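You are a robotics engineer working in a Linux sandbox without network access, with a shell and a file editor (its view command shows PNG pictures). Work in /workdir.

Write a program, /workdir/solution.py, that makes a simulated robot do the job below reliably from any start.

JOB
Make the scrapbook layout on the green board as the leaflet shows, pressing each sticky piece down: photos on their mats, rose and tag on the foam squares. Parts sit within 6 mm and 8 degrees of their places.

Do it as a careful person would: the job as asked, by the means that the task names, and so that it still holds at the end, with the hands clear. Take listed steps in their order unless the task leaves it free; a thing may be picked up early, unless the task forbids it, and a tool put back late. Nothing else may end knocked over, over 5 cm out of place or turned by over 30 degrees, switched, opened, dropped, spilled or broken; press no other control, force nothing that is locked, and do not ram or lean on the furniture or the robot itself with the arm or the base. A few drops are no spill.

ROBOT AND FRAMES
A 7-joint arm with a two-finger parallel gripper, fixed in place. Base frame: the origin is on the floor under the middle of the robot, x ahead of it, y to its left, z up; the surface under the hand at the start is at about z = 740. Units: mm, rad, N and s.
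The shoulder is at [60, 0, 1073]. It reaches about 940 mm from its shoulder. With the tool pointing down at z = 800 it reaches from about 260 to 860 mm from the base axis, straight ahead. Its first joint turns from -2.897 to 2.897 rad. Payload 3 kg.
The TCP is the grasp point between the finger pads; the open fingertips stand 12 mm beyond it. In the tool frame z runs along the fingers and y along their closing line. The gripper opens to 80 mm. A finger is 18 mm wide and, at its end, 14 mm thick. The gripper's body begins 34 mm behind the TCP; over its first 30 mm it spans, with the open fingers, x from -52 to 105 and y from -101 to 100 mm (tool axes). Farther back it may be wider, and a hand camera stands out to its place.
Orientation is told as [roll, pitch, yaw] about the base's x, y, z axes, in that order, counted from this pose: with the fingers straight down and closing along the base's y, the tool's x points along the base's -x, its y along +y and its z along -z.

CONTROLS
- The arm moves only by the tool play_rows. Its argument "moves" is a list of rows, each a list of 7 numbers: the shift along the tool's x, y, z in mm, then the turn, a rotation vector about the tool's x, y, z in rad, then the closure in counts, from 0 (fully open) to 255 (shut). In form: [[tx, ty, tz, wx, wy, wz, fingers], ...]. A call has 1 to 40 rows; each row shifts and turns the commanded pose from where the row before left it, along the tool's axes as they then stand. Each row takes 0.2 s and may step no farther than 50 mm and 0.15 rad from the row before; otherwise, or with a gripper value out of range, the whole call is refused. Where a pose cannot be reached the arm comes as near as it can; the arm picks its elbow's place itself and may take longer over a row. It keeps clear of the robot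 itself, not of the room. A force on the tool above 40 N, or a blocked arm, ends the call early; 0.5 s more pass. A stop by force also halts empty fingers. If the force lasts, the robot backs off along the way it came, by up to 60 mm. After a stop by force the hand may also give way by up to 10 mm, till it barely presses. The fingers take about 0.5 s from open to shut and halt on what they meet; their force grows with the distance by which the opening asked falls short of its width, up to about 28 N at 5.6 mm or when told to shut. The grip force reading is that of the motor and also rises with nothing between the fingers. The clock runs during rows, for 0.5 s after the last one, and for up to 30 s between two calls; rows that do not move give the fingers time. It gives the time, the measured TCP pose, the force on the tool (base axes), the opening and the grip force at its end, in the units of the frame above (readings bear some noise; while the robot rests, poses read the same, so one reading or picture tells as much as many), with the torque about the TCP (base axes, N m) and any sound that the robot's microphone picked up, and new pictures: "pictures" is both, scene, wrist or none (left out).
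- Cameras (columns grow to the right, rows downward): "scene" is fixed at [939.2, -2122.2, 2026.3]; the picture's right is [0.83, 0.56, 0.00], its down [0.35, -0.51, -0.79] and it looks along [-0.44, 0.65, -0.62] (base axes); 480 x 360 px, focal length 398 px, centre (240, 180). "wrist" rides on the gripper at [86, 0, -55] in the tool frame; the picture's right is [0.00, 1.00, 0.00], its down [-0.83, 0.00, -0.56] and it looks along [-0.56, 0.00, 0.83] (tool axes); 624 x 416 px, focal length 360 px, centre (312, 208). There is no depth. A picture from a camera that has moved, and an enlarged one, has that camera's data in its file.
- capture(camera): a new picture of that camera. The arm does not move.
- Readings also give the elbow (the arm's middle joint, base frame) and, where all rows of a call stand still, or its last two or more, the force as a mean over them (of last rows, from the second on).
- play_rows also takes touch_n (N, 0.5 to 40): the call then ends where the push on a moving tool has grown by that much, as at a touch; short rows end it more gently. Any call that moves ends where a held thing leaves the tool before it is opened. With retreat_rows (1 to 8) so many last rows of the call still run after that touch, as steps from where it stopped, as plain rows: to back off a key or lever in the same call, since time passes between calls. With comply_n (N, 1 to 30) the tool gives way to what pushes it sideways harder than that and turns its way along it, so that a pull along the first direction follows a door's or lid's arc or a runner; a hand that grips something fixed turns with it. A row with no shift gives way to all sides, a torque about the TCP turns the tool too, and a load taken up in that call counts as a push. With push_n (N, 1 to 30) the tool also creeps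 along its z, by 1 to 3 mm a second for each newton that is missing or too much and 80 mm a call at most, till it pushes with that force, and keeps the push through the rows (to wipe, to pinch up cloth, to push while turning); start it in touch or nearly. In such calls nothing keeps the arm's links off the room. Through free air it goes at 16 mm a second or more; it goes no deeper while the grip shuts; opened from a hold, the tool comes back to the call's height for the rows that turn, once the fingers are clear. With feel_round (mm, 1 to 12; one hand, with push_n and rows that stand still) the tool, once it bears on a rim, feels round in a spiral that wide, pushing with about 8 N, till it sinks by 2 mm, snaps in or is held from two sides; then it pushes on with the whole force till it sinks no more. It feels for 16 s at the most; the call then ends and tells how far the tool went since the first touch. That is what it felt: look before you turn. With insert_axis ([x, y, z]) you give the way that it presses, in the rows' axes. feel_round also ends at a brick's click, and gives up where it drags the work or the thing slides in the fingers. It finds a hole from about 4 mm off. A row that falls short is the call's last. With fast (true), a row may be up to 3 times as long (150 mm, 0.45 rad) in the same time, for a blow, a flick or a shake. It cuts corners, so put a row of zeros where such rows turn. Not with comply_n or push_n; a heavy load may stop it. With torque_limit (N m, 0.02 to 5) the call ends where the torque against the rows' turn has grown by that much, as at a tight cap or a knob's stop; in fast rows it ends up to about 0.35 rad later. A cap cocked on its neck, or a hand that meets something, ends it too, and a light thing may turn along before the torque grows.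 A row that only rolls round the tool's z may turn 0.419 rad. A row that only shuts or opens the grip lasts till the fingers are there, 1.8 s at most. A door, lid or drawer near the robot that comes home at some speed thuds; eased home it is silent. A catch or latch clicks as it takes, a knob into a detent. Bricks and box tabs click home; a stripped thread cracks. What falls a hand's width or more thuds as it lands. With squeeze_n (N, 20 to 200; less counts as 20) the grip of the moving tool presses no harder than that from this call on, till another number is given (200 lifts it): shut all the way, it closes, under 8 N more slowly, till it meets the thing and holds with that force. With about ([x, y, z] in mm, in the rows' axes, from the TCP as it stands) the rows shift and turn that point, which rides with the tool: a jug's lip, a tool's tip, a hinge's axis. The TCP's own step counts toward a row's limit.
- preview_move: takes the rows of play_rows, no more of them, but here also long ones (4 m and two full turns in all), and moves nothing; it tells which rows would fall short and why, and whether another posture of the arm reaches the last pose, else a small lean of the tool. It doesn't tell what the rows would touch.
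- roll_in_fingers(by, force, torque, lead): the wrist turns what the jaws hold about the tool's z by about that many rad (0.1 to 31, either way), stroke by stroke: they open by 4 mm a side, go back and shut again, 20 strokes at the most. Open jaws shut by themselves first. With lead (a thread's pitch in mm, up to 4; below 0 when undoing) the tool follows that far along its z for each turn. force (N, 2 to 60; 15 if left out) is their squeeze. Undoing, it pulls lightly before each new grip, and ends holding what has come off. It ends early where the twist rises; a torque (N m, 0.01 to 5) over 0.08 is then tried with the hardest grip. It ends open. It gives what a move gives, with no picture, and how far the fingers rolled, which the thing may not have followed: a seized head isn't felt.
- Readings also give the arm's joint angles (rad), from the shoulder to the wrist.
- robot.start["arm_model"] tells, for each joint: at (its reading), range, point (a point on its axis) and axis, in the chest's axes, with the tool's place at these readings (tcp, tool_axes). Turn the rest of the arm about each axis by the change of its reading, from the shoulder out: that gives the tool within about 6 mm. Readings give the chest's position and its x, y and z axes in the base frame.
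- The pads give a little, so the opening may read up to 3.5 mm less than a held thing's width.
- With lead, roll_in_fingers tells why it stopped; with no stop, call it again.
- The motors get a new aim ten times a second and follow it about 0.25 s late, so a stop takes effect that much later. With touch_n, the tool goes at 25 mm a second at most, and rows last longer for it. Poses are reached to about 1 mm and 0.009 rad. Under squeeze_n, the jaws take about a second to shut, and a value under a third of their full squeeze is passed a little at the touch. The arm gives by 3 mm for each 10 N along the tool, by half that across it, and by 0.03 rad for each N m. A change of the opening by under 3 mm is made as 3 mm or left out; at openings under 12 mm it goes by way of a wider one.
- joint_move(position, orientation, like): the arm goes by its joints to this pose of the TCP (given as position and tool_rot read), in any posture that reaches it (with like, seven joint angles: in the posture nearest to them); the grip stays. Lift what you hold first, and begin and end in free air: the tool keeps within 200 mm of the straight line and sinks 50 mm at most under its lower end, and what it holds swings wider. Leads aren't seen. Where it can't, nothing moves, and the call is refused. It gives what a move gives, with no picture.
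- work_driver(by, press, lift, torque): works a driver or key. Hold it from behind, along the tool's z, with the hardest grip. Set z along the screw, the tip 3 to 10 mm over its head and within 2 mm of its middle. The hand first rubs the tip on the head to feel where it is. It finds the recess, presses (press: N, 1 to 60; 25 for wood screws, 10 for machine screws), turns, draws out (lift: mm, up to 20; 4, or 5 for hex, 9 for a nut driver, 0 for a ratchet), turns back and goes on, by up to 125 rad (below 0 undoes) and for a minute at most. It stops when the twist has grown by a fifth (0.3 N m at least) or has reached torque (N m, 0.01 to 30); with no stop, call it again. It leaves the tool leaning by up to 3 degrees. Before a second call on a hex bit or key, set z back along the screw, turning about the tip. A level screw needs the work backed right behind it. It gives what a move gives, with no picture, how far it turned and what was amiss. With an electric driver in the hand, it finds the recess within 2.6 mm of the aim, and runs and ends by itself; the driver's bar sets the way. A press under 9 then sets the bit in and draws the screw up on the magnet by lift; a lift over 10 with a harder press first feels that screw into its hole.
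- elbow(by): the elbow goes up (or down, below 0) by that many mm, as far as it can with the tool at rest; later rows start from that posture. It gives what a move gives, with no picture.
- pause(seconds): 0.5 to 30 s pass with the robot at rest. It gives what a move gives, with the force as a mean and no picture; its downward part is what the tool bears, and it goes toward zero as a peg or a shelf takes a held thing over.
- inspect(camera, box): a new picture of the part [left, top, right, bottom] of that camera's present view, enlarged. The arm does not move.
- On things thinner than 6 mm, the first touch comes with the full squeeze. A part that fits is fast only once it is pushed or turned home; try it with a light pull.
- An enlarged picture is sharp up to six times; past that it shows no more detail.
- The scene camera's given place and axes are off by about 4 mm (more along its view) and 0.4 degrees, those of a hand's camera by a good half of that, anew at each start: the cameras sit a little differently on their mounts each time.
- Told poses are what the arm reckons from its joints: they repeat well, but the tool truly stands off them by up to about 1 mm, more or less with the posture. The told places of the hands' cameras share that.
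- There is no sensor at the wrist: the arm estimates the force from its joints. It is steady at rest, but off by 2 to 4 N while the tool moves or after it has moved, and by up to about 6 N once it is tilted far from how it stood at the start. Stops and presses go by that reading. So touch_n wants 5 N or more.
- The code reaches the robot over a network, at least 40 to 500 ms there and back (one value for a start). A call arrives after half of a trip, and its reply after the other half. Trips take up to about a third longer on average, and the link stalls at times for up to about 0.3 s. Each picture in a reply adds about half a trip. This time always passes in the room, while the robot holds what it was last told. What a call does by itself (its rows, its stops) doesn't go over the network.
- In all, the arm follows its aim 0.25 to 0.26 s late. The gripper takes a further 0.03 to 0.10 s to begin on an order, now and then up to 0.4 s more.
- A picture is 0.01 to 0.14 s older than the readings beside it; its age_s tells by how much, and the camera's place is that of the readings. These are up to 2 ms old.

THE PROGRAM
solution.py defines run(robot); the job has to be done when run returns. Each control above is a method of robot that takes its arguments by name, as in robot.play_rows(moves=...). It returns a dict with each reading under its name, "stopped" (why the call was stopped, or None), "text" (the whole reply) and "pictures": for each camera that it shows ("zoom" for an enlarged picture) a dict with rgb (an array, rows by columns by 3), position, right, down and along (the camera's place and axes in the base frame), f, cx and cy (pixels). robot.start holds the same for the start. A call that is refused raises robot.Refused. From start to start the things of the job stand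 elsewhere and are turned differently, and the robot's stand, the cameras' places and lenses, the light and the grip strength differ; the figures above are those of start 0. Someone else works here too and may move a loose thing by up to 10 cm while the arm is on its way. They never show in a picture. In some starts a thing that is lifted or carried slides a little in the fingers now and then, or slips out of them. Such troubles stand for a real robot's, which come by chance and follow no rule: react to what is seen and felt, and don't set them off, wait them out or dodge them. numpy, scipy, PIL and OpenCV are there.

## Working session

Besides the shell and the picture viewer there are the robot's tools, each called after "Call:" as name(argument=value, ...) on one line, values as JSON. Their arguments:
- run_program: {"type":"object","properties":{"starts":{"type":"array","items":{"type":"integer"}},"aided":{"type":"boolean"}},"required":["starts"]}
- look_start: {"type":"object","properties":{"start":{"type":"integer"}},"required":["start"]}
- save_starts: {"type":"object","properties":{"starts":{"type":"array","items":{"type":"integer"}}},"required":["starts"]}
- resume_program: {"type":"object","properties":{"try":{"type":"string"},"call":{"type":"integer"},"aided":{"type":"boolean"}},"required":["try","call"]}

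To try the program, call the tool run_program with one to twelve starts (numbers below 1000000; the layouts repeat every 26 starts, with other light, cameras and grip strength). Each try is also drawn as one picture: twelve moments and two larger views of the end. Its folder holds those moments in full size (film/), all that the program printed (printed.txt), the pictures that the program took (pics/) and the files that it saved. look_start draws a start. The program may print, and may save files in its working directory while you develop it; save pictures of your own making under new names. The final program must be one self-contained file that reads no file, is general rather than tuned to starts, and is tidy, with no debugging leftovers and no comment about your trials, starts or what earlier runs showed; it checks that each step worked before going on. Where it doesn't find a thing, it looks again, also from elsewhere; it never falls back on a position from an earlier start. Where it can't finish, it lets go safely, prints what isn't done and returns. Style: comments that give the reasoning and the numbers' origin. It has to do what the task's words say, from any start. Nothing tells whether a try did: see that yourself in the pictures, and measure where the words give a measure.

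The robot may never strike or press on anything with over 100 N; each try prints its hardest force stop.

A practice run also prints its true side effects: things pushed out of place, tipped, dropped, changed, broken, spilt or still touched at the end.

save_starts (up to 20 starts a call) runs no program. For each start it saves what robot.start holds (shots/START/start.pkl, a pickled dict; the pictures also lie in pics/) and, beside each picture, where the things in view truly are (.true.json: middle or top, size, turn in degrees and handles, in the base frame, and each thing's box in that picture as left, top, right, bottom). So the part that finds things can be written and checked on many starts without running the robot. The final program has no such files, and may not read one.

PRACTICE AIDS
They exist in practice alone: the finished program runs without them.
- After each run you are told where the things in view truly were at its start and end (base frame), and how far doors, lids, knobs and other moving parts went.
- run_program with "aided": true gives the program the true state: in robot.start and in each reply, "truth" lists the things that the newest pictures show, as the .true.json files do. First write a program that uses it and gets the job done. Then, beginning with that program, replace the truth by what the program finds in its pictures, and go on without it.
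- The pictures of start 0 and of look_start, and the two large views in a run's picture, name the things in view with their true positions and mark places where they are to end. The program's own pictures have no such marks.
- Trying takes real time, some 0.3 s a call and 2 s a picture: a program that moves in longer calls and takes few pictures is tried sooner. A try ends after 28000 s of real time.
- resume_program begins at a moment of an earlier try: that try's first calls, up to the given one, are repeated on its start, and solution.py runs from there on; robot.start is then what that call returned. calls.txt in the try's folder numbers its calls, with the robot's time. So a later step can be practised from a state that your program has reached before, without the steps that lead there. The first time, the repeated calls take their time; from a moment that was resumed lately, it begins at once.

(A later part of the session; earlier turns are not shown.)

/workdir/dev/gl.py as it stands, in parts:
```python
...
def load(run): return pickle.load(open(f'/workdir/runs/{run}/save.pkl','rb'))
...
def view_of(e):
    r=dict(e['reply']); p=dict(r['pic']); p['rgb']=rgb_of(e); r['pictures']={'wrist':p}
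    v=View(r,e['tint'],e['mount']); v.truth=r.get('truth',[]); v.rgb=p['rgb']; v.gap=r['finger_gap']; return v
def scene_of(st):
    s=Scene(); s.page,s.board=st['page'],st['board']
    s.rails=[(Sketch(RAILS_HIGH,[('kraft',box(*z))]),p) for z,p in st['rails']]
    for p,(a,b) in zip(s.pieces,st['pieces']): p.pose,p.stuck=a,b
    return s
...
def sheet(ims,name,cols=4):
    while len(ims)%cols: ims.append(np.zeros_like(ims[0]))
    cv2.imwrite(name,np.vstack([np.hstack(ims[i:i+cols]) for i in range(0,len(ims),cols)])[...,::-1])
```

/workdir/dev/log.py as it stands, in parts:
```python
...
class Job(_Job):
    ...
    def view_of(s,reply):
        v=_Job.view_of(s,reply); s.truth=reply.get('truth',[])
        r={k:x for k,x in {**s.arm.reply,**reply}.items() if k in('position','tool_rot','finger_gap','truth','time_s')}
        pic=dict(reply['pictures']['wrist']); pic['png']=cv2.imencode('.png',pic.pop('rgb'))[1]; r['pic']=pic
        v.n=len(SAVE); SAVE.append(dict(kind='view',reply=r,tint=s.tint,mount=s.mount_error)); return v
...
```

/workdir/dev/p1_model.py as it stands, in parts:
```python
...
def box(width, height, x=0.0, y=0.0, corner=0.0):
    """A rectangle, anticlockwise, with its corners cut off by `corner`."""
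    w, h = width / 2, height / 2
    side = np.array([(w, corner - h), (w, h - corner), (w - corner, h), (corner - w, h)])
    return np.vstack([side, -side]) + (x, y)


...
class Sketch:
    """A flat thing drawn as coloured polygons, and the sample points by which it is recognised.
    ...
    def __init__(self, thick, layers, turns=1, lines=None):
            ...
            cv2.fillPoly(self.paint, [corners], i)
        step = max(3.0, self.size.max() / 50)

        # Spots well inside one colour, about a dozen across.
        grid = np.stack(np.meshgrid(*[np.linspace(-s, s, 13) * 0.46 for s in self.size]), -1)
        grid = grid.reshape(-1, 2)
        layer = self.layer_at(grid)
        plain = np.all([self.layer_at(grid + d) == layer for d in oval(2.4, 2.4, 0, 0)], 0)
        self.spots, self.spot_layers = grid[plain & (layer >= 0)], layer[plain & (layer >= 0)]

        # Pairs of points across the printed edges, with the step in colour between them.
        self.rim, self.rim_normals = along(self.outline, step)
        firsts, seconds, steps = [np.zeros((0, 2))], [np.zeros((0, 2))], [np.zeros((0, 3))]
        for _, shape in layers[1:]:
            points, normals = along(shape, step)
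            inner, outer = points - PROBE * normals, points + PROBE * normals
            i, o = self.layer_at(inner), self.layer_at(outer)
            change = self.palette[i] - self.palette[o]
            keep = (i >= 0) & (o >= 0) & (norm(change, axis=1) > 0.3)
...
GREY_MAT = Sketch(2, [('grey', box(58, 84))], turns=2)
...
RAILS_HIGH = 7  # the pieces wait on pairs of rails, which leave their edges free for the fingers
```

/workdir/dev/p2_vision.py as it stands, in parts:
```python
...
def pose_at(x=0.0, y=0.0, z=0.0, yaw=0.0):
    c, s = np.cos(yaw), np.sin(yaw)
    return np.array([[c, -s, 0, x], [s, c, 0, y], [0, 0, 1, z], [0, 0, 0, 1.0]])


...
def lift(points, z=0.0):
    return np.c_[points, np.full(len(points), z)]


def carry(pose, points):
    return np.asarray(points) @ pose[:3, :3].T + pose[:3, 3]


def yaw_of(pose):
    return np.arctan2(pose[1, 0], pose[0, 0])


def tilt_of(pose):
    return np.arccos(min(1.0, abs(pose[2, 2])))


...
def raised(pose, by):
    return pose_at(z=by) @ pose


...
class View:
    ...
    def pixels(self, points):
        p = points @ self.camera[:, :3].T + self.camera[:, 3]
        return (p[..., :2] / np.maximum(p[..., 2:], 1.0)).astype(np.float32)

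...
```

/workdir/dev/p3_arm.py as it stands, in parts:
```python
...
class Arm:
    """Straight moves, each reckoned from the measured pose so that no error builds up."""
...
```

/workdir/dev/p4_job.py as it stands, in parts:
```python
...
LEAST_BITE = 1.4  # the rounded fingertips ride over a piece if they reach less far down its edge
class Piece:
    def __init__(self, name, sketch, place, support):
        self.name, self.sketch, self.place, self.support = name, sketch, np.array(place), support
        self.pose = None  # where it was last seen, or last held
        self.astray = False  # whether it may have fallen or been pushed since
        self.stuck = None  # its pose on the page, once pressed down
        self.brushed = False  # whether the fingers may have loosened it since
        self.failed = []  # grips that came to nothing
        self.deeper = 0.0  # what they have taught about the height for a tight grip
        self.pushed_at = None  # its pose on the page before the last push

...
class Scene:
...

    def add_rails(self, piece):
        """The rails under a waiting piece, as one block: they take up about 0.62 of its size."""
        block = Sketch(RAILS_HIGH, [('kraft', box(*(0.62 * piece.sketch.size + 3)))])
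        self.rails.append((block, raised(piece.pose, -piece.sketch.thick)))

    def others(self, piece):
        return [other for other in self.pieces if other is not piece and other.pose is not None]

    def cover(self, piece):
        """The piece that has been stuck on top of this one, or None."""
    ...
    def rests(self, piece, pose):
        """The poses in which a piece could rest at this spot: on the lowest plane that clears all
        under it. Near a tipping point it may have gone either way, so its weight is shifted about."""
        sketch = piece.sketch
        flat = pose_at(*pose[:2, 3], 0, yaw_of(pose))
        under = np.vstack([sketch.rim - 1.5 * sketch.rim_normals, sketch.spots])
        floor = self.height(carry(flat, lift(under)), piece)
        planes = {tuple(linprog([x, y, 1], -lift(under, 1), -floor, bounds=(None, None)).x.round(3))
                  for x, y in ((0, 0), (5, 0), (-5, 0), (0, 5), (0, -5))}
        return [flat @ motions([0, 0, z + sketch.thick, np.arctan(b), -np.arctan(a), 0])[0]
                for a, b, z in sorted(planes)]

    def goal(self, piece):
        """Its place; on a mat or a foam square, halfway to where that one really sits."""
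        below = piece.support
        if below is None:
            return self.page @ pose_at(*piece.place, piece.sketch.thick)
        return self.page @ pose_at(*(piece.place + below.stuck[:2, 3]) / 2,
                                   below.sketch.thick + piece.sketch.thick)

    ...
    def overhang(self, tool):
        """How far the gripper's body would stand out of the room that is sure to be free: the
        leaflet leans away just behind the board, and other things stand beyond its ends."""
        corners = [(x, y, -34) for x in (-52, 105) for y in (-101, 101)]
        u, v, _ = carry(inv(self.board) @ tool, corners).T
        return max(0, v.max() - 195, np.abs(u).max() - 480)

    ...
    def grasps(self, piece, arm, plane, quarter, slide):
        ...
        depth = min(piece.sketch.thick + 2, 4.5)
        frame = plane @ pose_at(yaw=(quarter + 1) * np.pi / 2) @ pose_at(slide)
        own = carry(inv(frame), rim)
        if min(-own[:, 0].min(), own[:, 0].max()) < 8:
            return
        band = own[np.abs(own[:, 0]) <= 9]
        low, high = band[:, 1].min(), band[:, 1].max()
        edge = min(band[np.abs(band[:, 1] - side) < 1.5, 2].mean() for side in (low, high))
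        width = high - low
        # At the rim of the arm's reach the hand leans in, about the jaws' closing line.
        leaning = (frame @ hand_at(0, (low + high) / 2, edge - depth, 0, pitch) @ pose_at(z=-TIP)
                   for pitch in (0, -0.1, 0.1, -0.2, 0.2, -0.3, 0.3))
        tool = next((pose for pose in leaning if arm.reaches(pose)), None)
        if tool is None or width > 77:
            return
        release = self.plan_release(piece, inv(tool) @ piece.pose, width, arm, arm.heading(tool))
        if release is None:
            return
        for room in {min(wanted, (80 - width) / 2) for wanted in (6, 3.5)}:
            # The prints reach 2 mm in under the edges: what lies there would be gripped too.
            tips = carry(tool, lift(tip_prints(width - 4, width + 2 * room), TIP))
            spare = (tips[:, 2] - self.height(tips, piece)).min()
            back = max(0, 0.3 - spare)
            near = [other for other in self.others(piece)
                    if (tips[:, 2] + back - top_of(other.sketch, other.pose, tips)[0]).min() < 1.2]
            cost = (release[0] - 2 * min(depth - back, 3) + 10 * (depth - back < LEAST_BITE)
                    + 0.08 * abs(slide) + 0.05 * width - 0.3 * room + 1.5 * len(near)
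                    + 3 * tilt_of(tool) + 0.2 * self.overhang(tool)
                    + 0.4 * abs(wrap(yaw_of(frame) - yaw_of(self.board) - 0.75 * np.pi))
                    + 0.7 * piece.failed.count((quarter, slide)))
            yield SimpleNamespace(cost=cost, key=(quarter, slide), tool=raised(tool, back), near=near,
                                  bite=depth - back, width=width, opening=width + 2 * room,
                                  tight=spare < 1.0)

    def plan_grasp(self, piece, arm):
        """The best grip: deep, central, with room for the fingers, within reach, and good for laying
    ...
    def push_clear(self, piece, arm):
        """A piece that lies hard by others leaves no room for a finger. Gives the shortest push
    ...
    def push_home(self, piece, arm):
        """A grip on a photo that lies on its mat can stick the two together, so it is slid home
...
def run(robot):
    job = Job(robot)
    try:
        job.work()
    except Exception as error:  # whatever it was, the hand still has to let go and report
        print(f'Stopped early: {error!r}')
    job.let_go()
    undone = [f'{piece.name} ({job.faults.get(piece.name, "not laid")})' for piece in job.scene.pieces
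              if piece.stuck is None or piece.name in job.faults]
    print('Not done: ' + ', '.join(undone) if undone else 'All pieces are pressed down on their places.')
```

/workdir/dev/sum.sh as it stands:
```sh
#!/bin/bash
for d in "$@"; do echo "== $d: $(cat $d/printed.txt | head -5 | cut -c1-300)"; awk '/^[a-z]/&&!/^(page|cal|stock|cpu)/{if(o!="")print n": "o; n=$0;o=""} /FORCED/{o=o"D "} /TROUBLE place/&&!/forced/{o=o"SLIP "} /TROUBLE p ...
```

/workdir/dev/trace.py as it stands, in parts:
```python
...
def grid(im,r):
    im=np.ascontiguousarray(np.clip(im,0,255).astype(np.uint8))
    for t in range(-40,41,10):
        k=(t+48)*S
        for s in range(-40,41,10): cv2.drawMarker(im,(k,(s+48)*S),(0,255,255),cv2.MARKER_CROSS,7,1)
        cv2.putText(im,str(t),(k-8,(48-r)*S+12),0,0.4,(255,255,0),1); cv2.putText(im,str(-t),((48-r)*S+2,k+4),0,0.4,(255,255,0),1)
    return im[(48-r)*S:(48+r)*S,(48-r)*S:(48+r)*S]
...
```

```bash
cd /workdir; dev/sum.sh runs/029_* | sed 's/All pieces are pressed down on their places./OK/; s/left f unseen, right  unseen, //; s/|cpu.*//' | cut -c1-1100
```

```text
== runs/029_start507: OK
red mat: D h t h t t |grey mat: D h - t |lake photo: D h - t AF |azalea photo: D h - t |leaf sprig: D h - t |letter P: D h - t |letter A: D h t |letter K: D h t |left foam square: D h - t AF |right foam square: D h - t |tag: D h t |rose: D h AF |PAGE before [0.2 1.2 1.5 0.1]|END red ma 2.2/0, grey m 2.0/-1, lake p 2.2/0, azalea 1.0/0, leaf s 1.0/-1, P 1.4/0, A 3.0/0, R 1.0/-1, K 0.0/-1, tag 1.0/0, rose 2.2/1|PAGE [-0.6 1.8 1.5 0.1] t 1088.8
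== runs/029_start508: OK
red mat: D h t t t x(thedidnotget) h |grey mat: D h t |lake photo: D h - PUSH h |azalea photo: D h - PUSH h PUSH h |letter P: t D h t |letter A: D h - t |letter R: D h - t |letter K: D h t |left foam square: D h - t |right foam square: D h - t |tag: D h t x(thedidnotget) h t x(thedidnotget) h t x(thedidnotget) h t x(thedidnotget) h t x(thedidnotkeep) h t x(thedidnotkeep) h t |rose: D h x(thedidnotkeep) h - t AF |PAGE before [0.7 0.7 1.5 -0.7]|END red ma 3.0/0, grey m 0.9/0, lake p 2.7/1, azalea 1.1/1, leaf s 1.3/-1, P 1.4/0, A 0.9/0, R 0.8/0, K 1.3/1, tag 0.7/0, rose 0.9/-1|PAGE [0.9 0.1 1.5 -0.6] t 939.0
== runs/029_start509: OK
red mat: D h - t |grey mat: D h - t |lake photo: D h |azalea photo: D h t x(thedidnotkeep) h PUSH h PUSH h |leaf sprig: D h - t AF |letter P: D h t |letter A: D h - t |letter K: D h - t |left foam square: D h h |right foam square: D h t |tag: D h t x(thedidnotget) h t x(thedidnotget) h t x(thedidnotkeep) h t x(thedidnotkeep) h t |rose: D h t AF |PAGE before [8.6 5.6 1.5 0.9]|END red ma 0.8/0, grey m 0.4/0, lake p 0.4/0, azalea 2.3/0, leaf s 0.4/-1, P 1.2/0, A 0.3/-1, R 0.8/0, K 1.2/0, tag 2.0/0, rose 0.2/1|PAGE [4.8 1.5 1.5 1.1] t 991.6
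== runs/029_start510: OK
lake photo: D h - PUSH h |azalea photo: D h - t |leaf sprig: D h - t AF |letter P: D h - t |letter R: D h t |letter K: D h t |rose: D h t |PAGE before [-0.3 1.2 1.5 0.1]|END red ma 1.6/0, grey m 0.8/-1, lake p 1.6/0, azalea 1.8/0, leaf s 0.7/0, P 1.2/1, A 0.9/0, R 1.5/0, K 1.7/0, tag 0.9/-1, rose 0.7/0|PAGE [-0.4 1.8 1.5 0.1] t 640.1
== runs/029_start511: OK
red mat: D h t |lake photo: D h - PUSH h |azalea photo: D h - t x(thedidnotkeep) h t |leaf sprig: D h t |letter P: t D h - t |letter A: D h - t |letter R: D h - t |letter K: D h - t |left foam square: D h - t |right foam square: D h - t |tag: D h t |rose: D h t x(thedidnotkeep) h PUSH h AF |PAGE before [0.1 0.8 1.5 0.1]|END red ma 0.7/0, grey m 1.4/-1, lake p 1.5/0, azalea 0.8/0, leaf s 1.0/-1, P 1.5/-1, A 1.5/0, R 0.7/1, K 1.3/0, left f 8.3/14, right  137.1/14, tag 10.1/0, rose 1.3/0|PAGE [-0.2 0.2 1.5 0.1] t 980.2
== runs/029_start512: OK
red mat: D h t |grey mat: D h pg? PUSH h pg? t x(thedidnotkeep) h pg? t pg? h t |lake photo: h D h - PUSH h |azalea photo: - h t D h - t |leaf sprig: - h - D h - x(thedidnotkeep) h - t AF |letter P: h pg? t |letter A: - h - t |letter R: - h - t D h t |letter K: - h - t |left foam square: - h t D h t |right foam square: h t D h t |tag: h pg? D h - t x(thedidnotget) h t AF |rose: h x(thedidnotkeep) h t x(thedidnotkeep) h t x(thedidnotkeep) h t x(thedidnotkeep) h t x(thedidnotget) h t x(thedidnotget) h t x(thedidnotkeep) h t x(thedidnotkeep) h t x(thedidnotkeep) h t x(thedidnotkeep) h t x(thedidnotget) h t x(thedidnotkeep) h t x(thedidnotget) h t x(thedidnotkeep) h t x(thedidnotget) h t x(thedidnotkeep) |rose: h t D h t x(thedidnotget) h t |PAGE before [-6.0 28.7 1.5 4.1]|END red ma 1.3/0, grey m 0.8/-1, lake p 3.5/-1, azalea 0.3/-1, leaf s 1.2/-1, P 0.9/-1,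 A 0.9/1, R 1.0/-1, K 0.7/-1, tag 0.3/-1, rose 1.3/-2|PAGE [0.7 9.8 1.5 3.7] t 1644.6
```

```bash
cd /workdir && echo 512; awk '/^grey mat/{p=1} /^lake/{p=0} p' runs/029_start512/log.txt | head -16 | cut -c1-165; echo 511; awk '/^(tag|rose)/{p=1} p' runs/029_start511/log.txt | grep -v "    page True" | cut -c1-165; echo 508; awk '/^red mat/{p=1} /^grey/{p=0} p' runs/029_start508/log.txt | grep -v "    page True"| cut -c1-165
```

```text
512
grey mat
  see grey mat True q 0.90 c 0.86 e 0.94 s 0.85 [-330.4 88.6 9.0 0.0] err [0.7 0.5 0.0] yaw -0.3 tilt 0/0 v [17]
  pick (0, 6) bite 4.0+0.0 w 58.0 open 70.0 tight False lean 0.10 [] t 112.7
  FORCED DROP at [-279.2 67.8 29.9 -14.5]
  TROUBLE place forced gap 0.0 [-260.6 49.0 29.9 -14.5]
  HUNT grey mat
    page False e 0.00 s 0.00 [0.4 0.6 1.5 -0.0] err [0.7 0.7 -0.2] yaw -0.3 tilt 0/0
  see grey mat True q 0.84 c 0.82 e 0.85 s 2.00 [-278.9 66.8 7.6 -14.6] err [1.2 -0.4 0.6] yaw 0.1 tilt 6/7 v [20, 21]
  PUSH [-253.4 117.0 22.2 -104.6] [-3.0 -11.6 0.0]
  HUNT grey mat
    page False e 0.00 s 0.00 [0.4 0.6 1.5 -0.0] err [0.7 0.7 -0.2] yaw -0.3 tilt 0/0
  see grey mat True q 0.89 c 0.87 e 0.90 s 2.00 [-283.0 56.1 7.5 -18.6] err [0.6 -0.4 0.5] yaw 0.1 tilt 6/7 v [24, 25]
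  pick (0, -6) bite -2.6+0.0 w 57.8 open 69.8 tight True lean 0.00 [] t 163.8
  TROUBLE pick the fingers did not keep hold of it gap 0.0 dz 18.9
  HUNT grey mat
    page False e 0.00 s 0.00 [0.4 0.6 1.5 -0.0] err [20.6 -6.3 -0.2] yaw -0.3 tilt 0/0
511
tag
  see tag True q 0.79 c 0.67 e 0.94 s 1.00 [325.5 -89.9 9.0 -0.2] err [1.0 0.2 0.3] yaw -0.3 tilt 0/0 v [157]
  pick (0, 0) bite 4.0+0.0 w 44.0 open 56.0 tight False lean 0.00 [] t 801.3
  FORCED DROP at [284.6 -78.4 25.4 1.4]
  TROUBLE place forced gap 0.1 [283.0 -46.3 25.4 1.4]
  HUNT tag
  see tag True q 0.61 c 0.70 e 0.54 s 2.00 [285.3 -65.0 3.9 2.5] err [1.2 13.2 2.2] yaw 0.4 tilt 1/0 v [160, 161]
  pick (0, 12) bite 3.7+0.0 w 44.0 open 56.0 tight True lean 0.00 [] t 822.3
    grip e 0.48 gap 43.1 slid [0.5 -3.7 0.0 -1.1 0.0] err [1.5 9.6 2.4] yaw -0.2 tilt 0/1 v 163
  see tag True q 0.55 c 0.64 e 0.48 s 1.00 [95.3 -23.1 8.5 2.0] err [0.7 12.9 0.8] yaw 1.9 tilt 0/0 v [165]
  press miss [2.4 1.8] t 846.5
    F [0.8 -1.8 9.2] d [1.0 1.4 -0.2]
rose
  see rose True q 0.84 c 0.82 e 0.86 s 1.00 [-220.2 -105.1 9.0 0.1] err [0.5 0.7 0.3] yaw -0.0 tilt 0/0 v [167]
  pick (1, 0) bite 4.0+0.0 w 56.4 open 68.4 tight False lean 0.00 [] t 859.5
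  FORCED DROP at [-83.7 -33.4 25.4 2.7]
  TROUBLE place forced gap 0.0 [-97.2 -28.9 25.4 2.7]
  HUNT rose
  see rose True q 0.74 c 0.78 e 0.70 s 2.00 [-83.3 -32.9 6.8 2.4] err [0.4 0.6 0.1] yaw -0.7 tilt 6/6 v [170, 171]
  pick (1, 20) bite 3.0+0.0 w 45.5 open 57.5 tight True lean 0.00 [] t 882.7
  TROUBLE pick the fingers did not keep hold of it gap 0.6 dz 16.0
  HUNT rose
  see rose True q 0.76 c 0.77 e 0.74 s 2.00 [-59.3 -30.5 8.5 -3.1] err [0.9 0.8 0.8] yaw -0.1 tilt 0/0 v [174, 175]
  PUSH [-59.2 -71.6 19.2 -89.8] [-0.0 15.7 0.0]
  HUNT rose
  see rose True q 0.76 c 0.79 e 0.73 s 2.00 [-58.8 -15.8 8.5 -13.4] err [0.8 0.7 0.8] yaw -0.5 tilt 0/0 v [178, 179]
  pick (1, 0) bite 4.0+0.2 w 56.4 open 68.4 tight False lean 0.00 ['leaf sprig'] t 936.5
    ALONG False [('leaf sprig', 'err [0.9 -0.3 0.8] yaw 2.1 tilt 0/0')] v 181
    grip e 0.73 gap 55.7 slid [-0.4 1.3 0.0 0.2 0.0] err [-0.0 1.3 0.6] yaw 0.3 tilt 0/0 v 183
  see rose True q 0.67 c 0.71 e 0.64 s 1.00 [-49.6 -14.6 8.5 0.1] err [0.1 0.5 -1.2] yaw -0.0 tilt 0/6 v [185]
  press miss [0.5 0.3] t 952.5
    F [-0.4 -1.9 14.0] d [-0.5 1.6 1.0]
leaf sprig
  see leaf sprig True q 0.77 c 0.80 e 0.74 s 1.00 [-62.5 -84.9 3.5 0.4] err [-0.1 0.9 0.8] yaw 1.3 tilt 0/0 v [187]
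  press miss [0.9 0.2] t 964.0
    F [-0.8 -2.6 11.0] d [0.2 0.8 -0.5]
PAGE before [0.1 0.8 1.5 0.1]
END red ma 0.7/0, grey m 1.4/-1, lake p 1.5/0, azalea 0.8/0, leaf s 1.0/-1, P 1.5/-1, A 1.5/0, R 0.7/1, K 1.3/0, left f 8.3/14, right  137.1/14, tag 10.1/0, rose 1.3
PAGE [-0.2 0.2 1.5 0.1] t 980.2
cpu 61.498832281
508
red mat
  see red mat True q 0.88 c 0.93 e 0.83 s 1.00 [-323.9 -11.2 9.0 0.0] err [1.8 -0.4 -0.3] yaw 0.6 tilt 0/0 v [7]
  pick (1, 0) bite 4.0+0.0 w 58.0 open 70.0 tight False lean 0.00 [] t 43.9
  FORCED DROP at [-146.2 -41.6 26.9 -6.4]
  TROUBLE place forced gap 0.0 [-145.9 -60.8 26.9 -6.4]
  HUNT red mat
  see red mat True q 0.83 c 0.86 e 0.80 s 2.00 [-147.6 -40.7 2.8 -6.3] err [0.8 -0.7 -0.5] yaw 0.3 tilt 1/0 v [10, 11]
  pick (1, 0) bite 0.8+0.0 w 58.0 open 70.0 tight True lean 0.00 [] t 62.5
    grip e 0.73 gap 56.9 slid [-3.1 0.4 0.0 -0.5 0.0] err [-2.3 -0.1 -1.0] yaw 0.1 tilt 0/1 v 13
  see red mat True q 0.86 c 0.89 e 0.83 s 1.00 [97.7 -81.0 3.5 0.6] err [1.1 0.3 0.2] yaw 1.1 tilt 0/0 v [15]
  pick (1, 0) bite 1.7+0.0 w 58.0 open 70.0 tight True lean 0.00 [] t 85.9
    grip e 0.71 gap 56.9 slid [-2.8 0.5 0.0 -0.2 0.0] err [-2.2 -0.5 0.1] yaw 0.4 tilt 0/1 v 17
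  see red mat True q 0.86 c 0.90 e 0.82 s 1.00 [96.1 -81.6 3.5 0.3] err [1.0 -0.4 0.2] yaw 0.8 tilt 0/0 v [19]
  pick (1, 0) bite 1.7+0.0 w 58.0 open 70.0 tight True lean 0.00 [] t 98.5
  TROUBLE pick the fingers did not get down beside it gap 69.8 dz 0.4
  HUNT red mat
  see red mat True q 0.81 c 0.85 e 0.77 s 2.00 [96.0 -82.3 3.5 0.0] err [0.8 -1.0 0.2] yaw 0.6 tilt 0/0 v [22, 23]
  press miss [2.6 0.0] t 112.0
    F [-1.1 -0.8 15.0] d [-0.4 1.5 0.1]
```

```bash
cd /workdir && for r in 508 509; do echo $r; awk '/^tag/{p=1} /^rose/{p=0} p' runs/029_start$r/log.txt | grep -v "    page \|HUNT" | sed -n 3,22p | cut -c1-150; done; echo 512;  awk '/^rose/{p=1} p' runs/029_start512/log.txt | grep -v "    page \|HUNT" | head -12 | cut -c1-150; awk '/^grey mat/{p=1} /^lake/{p=0} p' runs/029_start512/log.txt | sed -n 17,20p | cut -c1-165
```

```text
508
  pick (0, 0) bite 4.0+0.0 w 44.0 open 56.0 tight False lean 0.00 [] t 689.2
  FORCED DROP at [284.4 -81.7 24.6 -8.2]
  TROUBLE place forced gap 0.0 [297.4 -42.5 24.6 -8.2]
  see tag True q 0.65 c 0.80 e 0.52 s 2.00 [287.1 -71.3 2.2 -8.5] err [1.8 9.7 -0.1] yaw 0.1 tilt 1/0 v [158, 159]
  pick (1, 12) bite 1.4+0.0 w 70.0 open 80.0 tight True lean 0.00 [] t 706.6
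  TROUBLE pick the fingers did not get down beside it gap 79.6 dz 1.6
  see tag True q 0.62 c 0.74 e 0.52 s 2.00 [286.7 -71.0 2.0 -7.9] err [1.4 10.0 -0.3] yaw 0.6 tilt 0/0 v [162, 163]
  pick (1, 0) bite 1.7+-0.3 w 70.0 open 80.0 tight True lean 0.00 [] t 719.9
  TROUBLE pick the fingers did not get down beside it gap 80.0 dz 1.8
  see tag True q 0.62 c 0.74 e 0.52 s 2.00 [286.9 -70.9 2.0 -8.1] err [1.6 10.0 -0.3] yaw 0.4 tilt 0/0 v [166, 167]
  pick (1, -6) bite 1.7+-0.6 w 70.0 open 80.0 tight True lean 0.00 [] t 735.5
  TROUBLE pick the fingers did not get down beside it gap 79.6 dz 1.9
  see tag True q 0.61 c 0.72 e 0.51 s 2.00 [286.7 -70.9 2.0 -8.0] err [1.4 10.0 -0.3] yaw 0.5 tilt 0/0 v [170, 171]
  pick (1, 6) bite 1.7+-0.8 w 70.0 open 80.0 tight True lean 0.00 [] t 751.1
  TROUBLE pick the fingers did not get down beside it gap 80.0 dz 1.8
  see tag True q 0.88 c 0.86 e 0.90 s 2.00 [285.2 -81.7 2.0 -8.3] err [-0.1 -0.7 -0.3] yaw 0.2 tilt 0/0 v [174, 175]
  pick (1, 0) bite 1.7+-0.8 w 70.0 open 80.0 tight True lean 0.00 [] t 766.8
  TROUBLE pick the fingers did not keep hold of it gap 0.0 dz 18.6
  see tag True q 0.87 c 0.84 e 0.90 s 2.00 [285.3 -81.6 2.0 -8.4] err [0.6 0.0 -0.3] yaw 0.2 tilt 0/0 v [178, 179]
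  pick (3, 0) bite 1.7+-0.6 w 70.0 open 80.0 tight True lean 0.00 [] t 784.5
509
  pick (0, 0) bite 4.0+0.0 w 44.0 open 56.0 tight False lean 0.00 [] t 755.9
  FORCED DROP at [284.7 -78.4 25.2 -2.0]
  TROUBLE place forced gap 0.0 [290.3 -44.6 25.2 -2.0]
  see tag True q 0.64 c 0.77 e 0.53 s 2.00 [284.9 -68.5 2.0 -1.8] err [-0.4 10.6 0.3] yaw 0.3 tilt 0/0 v [161, 162]
  pick (1, 0) bite 1.7+0.0 w 70.0 open 80.0 tight True lean 0.00 [] t 775.6
  TROUBLE pick the fingers did not get down beside it gap 79.6 dz 0.9
  see tag True q 0.61 c 0.72 e 0.53 s 2.00 [284.8 -68.8 2.0 -1.4] err [-0.5 10.2 0.3] yaw 0.7 tilt 0/0 v [165, 166]
  pick (1, -6) bite 1.7+-0.3 w 70.0 open 80.0 tight True lean 0.00 [] t 789.1
  TROUBLE pick the fingers did not get down beside it gap 80.0 dz 0.9
  see tag True q 0.88 c 0.82 e 0.94 s 2.00 [285.0 -79.4 2.0 -1.7] err [-0.3 -0.4 0.3] yaw 0.4 tilt 0/0 v [169, 170]
  pick (1, 6) bite 1.7+-0.6 w 70.0 open 80.0 tight True lean 0.00 [] t 805.6
  TROUBLE pick the fingers did not keep hold of it gap 0.0 dz 17.3
  see tag True q 0.88 c 0.82 e 0.94 s 2.00 [284.6 -79.7 2.0 -2.1] err [-0.0 0.0 0.3] yaw -0.1 tilt 0/0 v [173, 174]
  pick (3, 0) bite 1.7+-0.3 w 70.0 open 80.0 tight True lean 0.00 [] t 832.2
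  TROUBLE pick the fingers did not keep hold of it gap 0.0 dz 17.5
  see tag True q 0.89 c 0.84 e 0.94 s 2.00 [284.6 -79.6 2.0 -2.2] err [-0.1 0.1 0.3] yaw -0.1 tilt 0/0 v [177, 178]
  pick (1, 0) bite 1.7+-0.1 w 70.0 open 80.0 tight True lean 0.00 [] t 864.3
    grip e 0.85 gap 69.1 slid [0.1 -0.1 -0.0 0.2 0.0] err [-0.6 -0.2 0.2] yaw -0.0 tilt 0/0 v 180
  see tag True q 0.86 c 0.91 e 0.81 s 1.00 [103.8 -20.5 8.5 0.9] err [-0.6 0.4 0.8] yaw -0.0 tilt 0/0 v [182]
  press miss [1.3 0.1] t 886.2
512
rose
  see rose True q 0.80 c 0.80 e 0.81 s 0.96 [-238.8 -98.8 9.0 0.2] err [0.1 0.1 0.0] yaw -0.1 tilt 0/0 v [231]
  see rose True q 0.79 c 0.78 e 0.80 s 1.92 [-238.6 -98.5 9.0 0.8] err [0.2 0.3 0.0] yaw 0.5 tilt 0/0 v [234, 235]
  pick (1, 20) bite 4.0+0.0 w 45.5 open 57.5 tight False lean 0.00 [] t 1143.6
  TROUBLE pick the fingers did not keep hold of it gap 10.0 dz 10.8
  see rose True q 0.82 c 0.81 e 0.83 s 2.00 [-227.3 -97.8 8.5 -22.3] err [-0.3 0.3 0.6] yaw -0.5 tilt 12/10 v [238, 239]
  pick (1, 20) bite 2.9+0.0 w 45.4 open 57.4 tight True lean 0.00 [] t 1164.4
  TROUBLE pick the fingers did not keep hold of it gap 0.7 dz 16.7
  see rose True q 0.78 c 0.73 e 0.83 s 2.00 [-201.6 -97.1 6.9 -14.2] err [-0.3 -0.6 -0.1] yaw 0.5 tilt 8/8 v [242, 243]
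  pick (1, 20) bite 1.8+0.2 w 45.5 open 57.5 tight True lean 0.14 [] t 1190.0
  TROUBLE pick the fingers did not keep hold of it gap 0.0 dz 16.0
  see rose True q 0.81 c 0.79 e 0.83 s 2.00 [-183.1 -98.8 2.5 -22.8] err [-0.7 -0.2 0.5] yaw -0.1 tilt 2/0 v [246, 247]
  see grey mat True q 0.85 c 0.82 e 0.88 s 2.00 [-303.6 64.5 7.4 -19.7] err [0.6 -1.0 0.4] yaw -1.0 tilt 6/7 v [28, 29]
  pick (0, 6) bite -2.1+0.2 w 57.9 open 69.9 tight True lean 0.00 [] t 189.4
    grip e 0.59 gap 57.0 slid [-0.2 -1.6 0.0 -1.9 0.0] err [-0.2 -0.6 -1.9] yaw -2.2 tilt 0/9 v 31
    page False e 0.06 s 0.17 [0.4 0.6 1.5 -0.0] err [20.6 -6.3 -0.2] yaw -0.3 tilt 0/0
```

```bash
cd /workdir; cat > dev/g3.py <<'E'
exec(open('/workdir/dev/gl.py').read())
S=load('029_start512'); ims=[]
for n in (20,21,24,25):
    v=view_of(S[n]); b=next(e for e in S[n:] if e['kind']=='believes'); sc=scene_of(b['state'])
    im=v.rgb.copy()
    for sk,p in sc.rails+[(GREY_MAT,b['pose'])]:
        cv2.polylines(im,[v.pixels(carry(p,lift(sk.outline))).astype(np.int32)],True,(255,255,0),1)
    ims.append(im)
sheet(ims,'dev/o.png',2)
E
python dev/g3.py
```

```text
(no output)
```

View /workdir/dev/o.png

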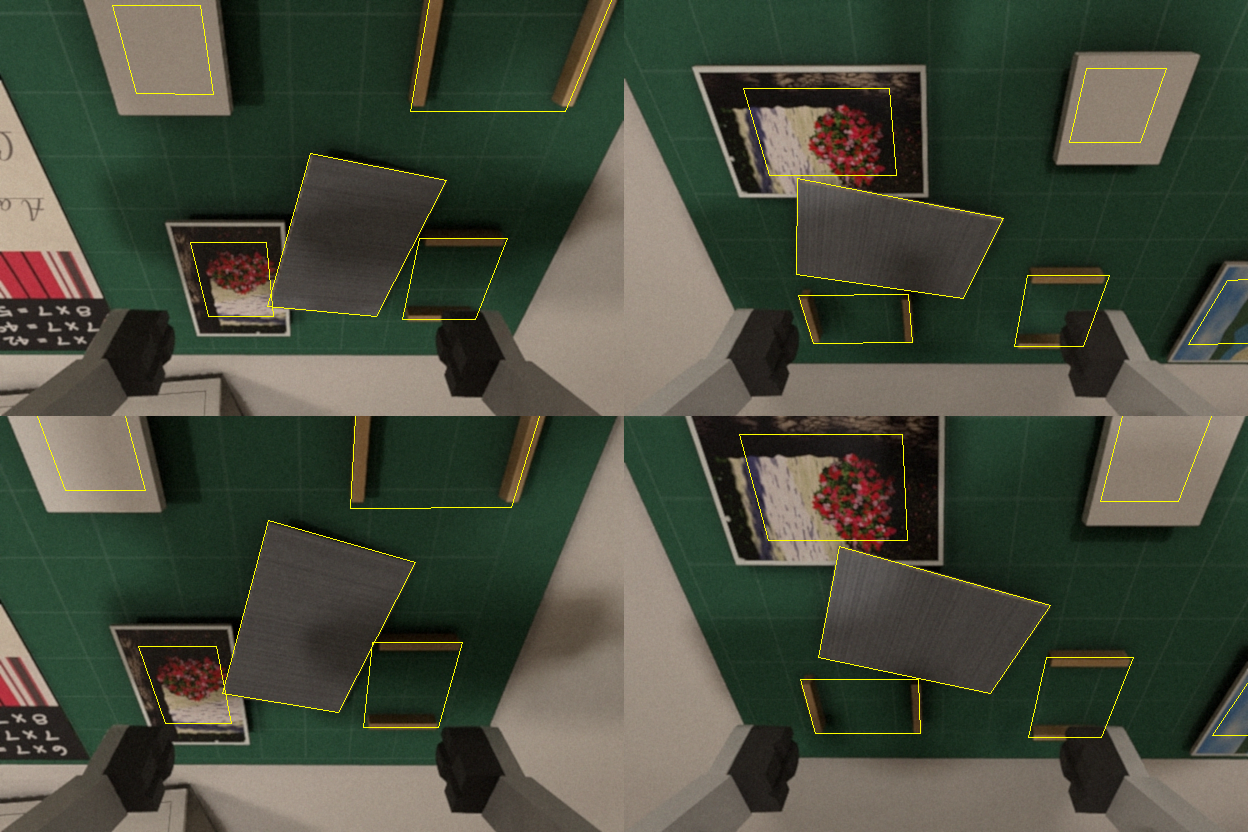

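```bash
cd /workdir && for r in 029_start509 029_start512 026_start424 025_start203; do awk '/^PAGE before/{p=1} p' runs/$r/log.txt | grep "page " | head -3 | cut -c1-110; echo; done; cat > dev/g4.py <<'E'
exec(open('/workdir/dev/gl.py').read())
# plan view of the empty rails from all wrist pictures late in a run
S=load('029_start507'); st=[e for e in S if 'state' in e][-1]['state']; sc=scene_of(st)
first=scene_of([e for e in S if 'state' in e][0]['state'])
V=[(n,e) for n,e in enumerate(S) if e['kind']=='view']
ims=[]
for p in first.pieces:
    fr=raised(p.pose,-p.sketch.thick); best=None
    for n,e in V[::-1]:
        r=e['reply']; eye=np.array(r['pic']['position']); al=np.array(r['pic']['along']); d=fr[:3,3]-eye
        if norm(d)<330 and d@al/norm(d)>0.86 and r['finger_gap']>70: best=e; break
    if best is None: continue
    v=view_of(best); xs=np.arange(-50,50,0.5); X,Y=np.meshgrid(xs,-xs)
    im=cv2.remap(v.rgb,v.pixels(carry(fr,np.dstack([X,Y,0*X]))),None,cv2.INTER_LINEAR)
    cv2.polylines(im,[np.round((box(*(0.62*p.sketch.size+3))*(1,-1)+50)*2).astype(np.int32)],True,(255,255,0),1)
    cv2.putText(im,p.name,(3,14),0,0.5,(255,255,255),1); ims.append(im)
sheet(ims,'dev/o.png',5)
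E
python dev/g4.py
```

```text
    page True e 0.87 s 0.28 [8.5 5.8 1.5 0.8] err [-0.5 0.4 0.0] yaw -0.2 tilt 0/0
    page True e 0.82 s 0.28 [6.9 2.7 1.5 1.0] err [-0.7 0.1 0.0] yaw 0.0 tilt 0/0
    page True e 0.90 s 0.34 [4.8 1.5 1.5 1.1] err [-0.6 -0.4 0.0] yaw 0.2 tilt 0/0

    page True e 0.81 s 0.28 [-5.7 28.5 1.5 3.9] err [-0.2 -0.3 -0.2] yaw -0.4 tilt 0/0
    page True e 0.82 s 0.25 [-0.2 14.1 1.5 3.8] err [0.2 0.1 -0.2] yaw -0.5 tilt 0/0
    page True e 0.85 s 0.37 [0.7 9.8 1.5 3.7] err [-0.3 -0.0 -0.2] yaw -0.6 tilt 0/0

    page True e 0.78 s 0.29 [-1.4 5.2 1.5 0.1] err [-0.3 -1.7 -0.8] yaw 0.1 tilt 0/0
    page True e 0.75 s 0.28 [-0.6 2.6 1.5 0.1] err [0.5 -2.2 -0.8] yaw 0.2 tilt 0/0
    page True e 0.84 s 0.39 [-1.0 2.3 1.5 -0.2] err [0.1 -1.6 -0.8] yaw -0.1 tilt 0/0

    page True e 0.87 s 0.28 [-5.8 15.4 1.5 1.7] err [0.1 0.4 0.1] yaw -0.2 tilt 0/0
    page True e 0.88 s 0.25 [-4.1 9.3 1.5 1.6] err [-0.2 0.3 0.1] yaw -0.3 tilt 0/0
    page True e 0.87 s 0.37 [-2.5 6.2 1.5 1.4] err [0.3 0.2 0.1] yaw 0.5 tilt 0/0
```

View /workdir/dev/o.png

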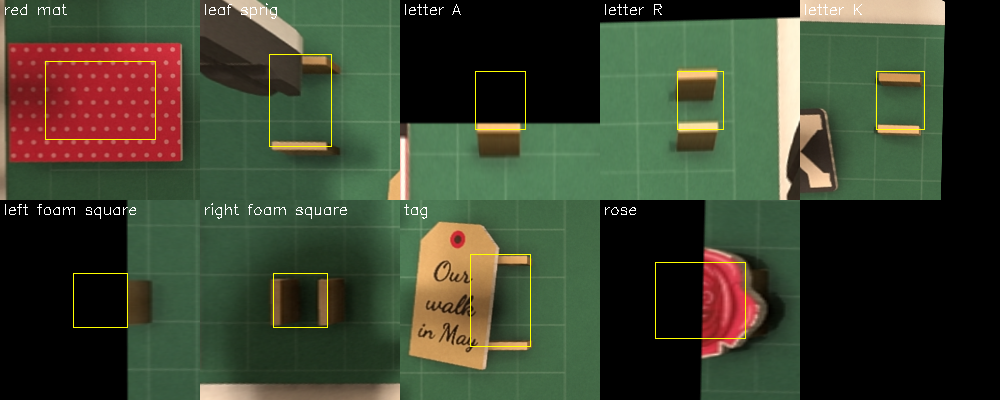

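```bash
cd /workdir && cp dev/p4_job.py dev/p4_job_029.py && python - <<'E'
p='/workdir/dev/p4_job.py'; s=open(p).read()
def rep(a,b):
    global s
    assert s.count(a)==1,a
    s=s.replace(a,b)
def between(a,b,new):
    global s
    i=s.index(a); j=s.index(b,i); s=s[:i]+new+s[j:]
rep('''        self.pose = None  # where it was last seen, or last held
''','''        self.pose = None  # where it was last seen, or last held
        self.home = None  # where it waited on its rails
''')
rep("self.brushed = False  # whether the fingers may have loosened it since","self.brushed = False  # whether it may have been loosened or shoved since")
between('    def add_rails(self, piece):','    def others(','''    def add_rails(self, piece):
        """A waiting piece lies on two rails, 4 wide, that run across its long side. They are 0.62
        of its length apart and 0.6 of its width long; 1 mm is added all round for error."""
        size, piece.home = piece.sketch.size, piece.pose
        rail = Sketch(RAILS_HIGH, [('kraft', box(6, 0.6 * size.min() + 2))])
        frame = piece.pose @ pose_at(z=-piece.sketch.thick, yaw=size.argmax() * np.pi / 2)
        self.rails += [(rail, frame @ pose_at(side * size.max())) for side in (-0.31, 0.31)]

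''')
rep("sketch.rim - 1.5 * sketch.rim_normals, sketch.spots])","sketch.rim - 1.5 * sketch.rim_normals, sketch.grid])")
rep('''        width = high - low
''','''        width = high - low
        # Where the outline goes on widening beside the pads, they squeeze the piece out sideways.
        taper = np.ptp(own[np.abs(own[:, 0]) <= 14, 1]) - width
''')
rep('''                    + 0.08 * abs(slide) + 0.05 * width - 0.3 * room + 1.5 * len(near)
                    + 3 * tilt_of(tool) + 0.2 * self.overhang(tool)
''','''                    + 0.08 * abs(slide) + 0.05 * width - 0.3 * room + 1.5 * len(near)
                    + 1.5 * max(0, taper - 1) + 3 * tilt_of(tool) + 0.2 * self.overhang(tool)
''')
rep("+ 0.7 * piece.failed.count((quarter, slide)))","+ piece.failed.count((quarter, slide)))")
rep("bite=depth - back, width=width,","bite=depth - back, taper=taper, width=width,")
open(p,'w').write(s)
p='/workdir/dev/p1_model.py'; s=open(p).read()
rep('''        self.spots, self.spot_layers = grid[plain & (layer >= 0)], layer[plain & (layer >= 0)]
''','''        self.spots, self.spot_layers = grid[plain & (layer >= 0)], layer[plain & (layer >= 0)]
        self.grid = grid[layer >= 0]
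''')
open(p,'w').write(s)
p='/workdir/dev/gl.py'; s=open(p).read()
open(p,'w').write(s)
E
cat > dev/mc.py <<'E'
# Monte Carlo: drop each piece along its carry, see what the planner would do
exec(open('/workdir/dev/gl.py').read())
import types,collections,time
def mkarm():
    a=Arm.__new__(Arm); a.shoulder=np.array([60,0,1073.]); a.twist_range=np.array([-2.077,3.648]); return a
def fresh(run):
    S=load(run); st=[e for e in S if 'state' in e][0]['state']; s=Scene(); s.page,s.board=st['page'],st['board']
    for p,(a,b) in zip(s.pieces,st['pieces']): p.pose=a; s.add_rails(p)
    return s
if __name__=='__main__':
    run,N=sys.argv[1],int(sys.argv[2]); s=fresh(run); arm=mkarm(); rng=np.random.default_rng(1); bad=[]
    for p in s.pieces:
        g0=s.plan_grasp(p,arm); a,b=p.pose,s.goal(p); C=collections.Counter()
        for i in range(N):
            t=rng.uniform(0.03,1); xy=a[:2,3]+t*(b[:2,3]-a[:2,3])+rng.normal(size=2)*4
            pose=pose_at(*xy,0,yaw_of(a)+rng.normal()*0.15); R=s.rests(p,pose); p.pose=R[rng.integers(len(R))]
            try: g=s.plan_grasp(p,arm)
            except Trouble: C['nogrip']+=1; continue
            if g.tight and s.push_home(p,arm): C['home']+=1
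            elif g.bite>=LEAST_BITE:
                C['near' if g.near else 'tight' if g.tight else 'free']+=1
                if g.taper>2.5: C['taper']+=1
            elif s.push_clear(p,arm): C['push']+=1
            else: C['HOPELESS']+=1; bad.append((p.name,np.round((inv(s.board)@p.pose)[:3,3]).tolist(),round(np.degrees(tilt_of(p.pose))),round(g.bite,1)))
        print(p.name,g0.key,'taper %.1f'%g0.taper,dict(C))
        p.pose=b; p.stuck=inv(s.page)@b
    print(bad)
E
(time python dev/mc.py 029_start512 40 > dev/mc1.txt) 2>&1 | grep real & python dev/mc.py 029_start507 40 > dev/mc2.txt; wait; cat dev/mc1.txt; tail -1 dev/mc2.txt
```

```text
real	1m10.715s
red mat (1, 0) taper 0.0 {'tight': 27, 'free': 11, 'push': 2}
grey mat (0, 6) taper 0.0 {'tight': 31, 'push': 3, 'free': 6}
lake photo (1, 0) taper 0.0 {'near': 10, 'free': 8, 'tight': 18, 'home': 4}
azalea photo (0, 0) taper 0.0 {'tight': 35, 'home': 4, 'near': 1}
leaf sprig (0, 0) taper 0.8 {'tight': 25, 'near': 9, 'free': 6}
letter P (0, 0) taper 0.0 {'free': 7, 'near': 8, 'tight': 23, 'push': 2}
letter A (0, 0) taper 0.0 {'tight': 38, 'push': 1, 'free': 1}
letter R (1, 0) taper 0.0 {'tight': 40}
letter K (0, 0) taper 0.0 {'tight': 37, 'free': 3}
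left foam square (1, -6) taper 0.0 {'tight': 39, 'free': 1}
right foam square (0, 0) taper 0.0 {'free': 9, 'tight': 28, 'near': 3}
tag (0, 0) taper 0.0 {'tight': 30, 'near': 2, 'free': 6, 'home': 2}
rose (1, 0) taper 0.0 {'tight': 29, 'taper': 1, 'near': 5, 'free': 5, 'home': 1}
[]
[('letter A', [38.0, 37.0, 4.0], 0, np.float64(0.7)), ('letter K', [181.0, 71.0, 3.0], 0, np.float64(1.2))]
```

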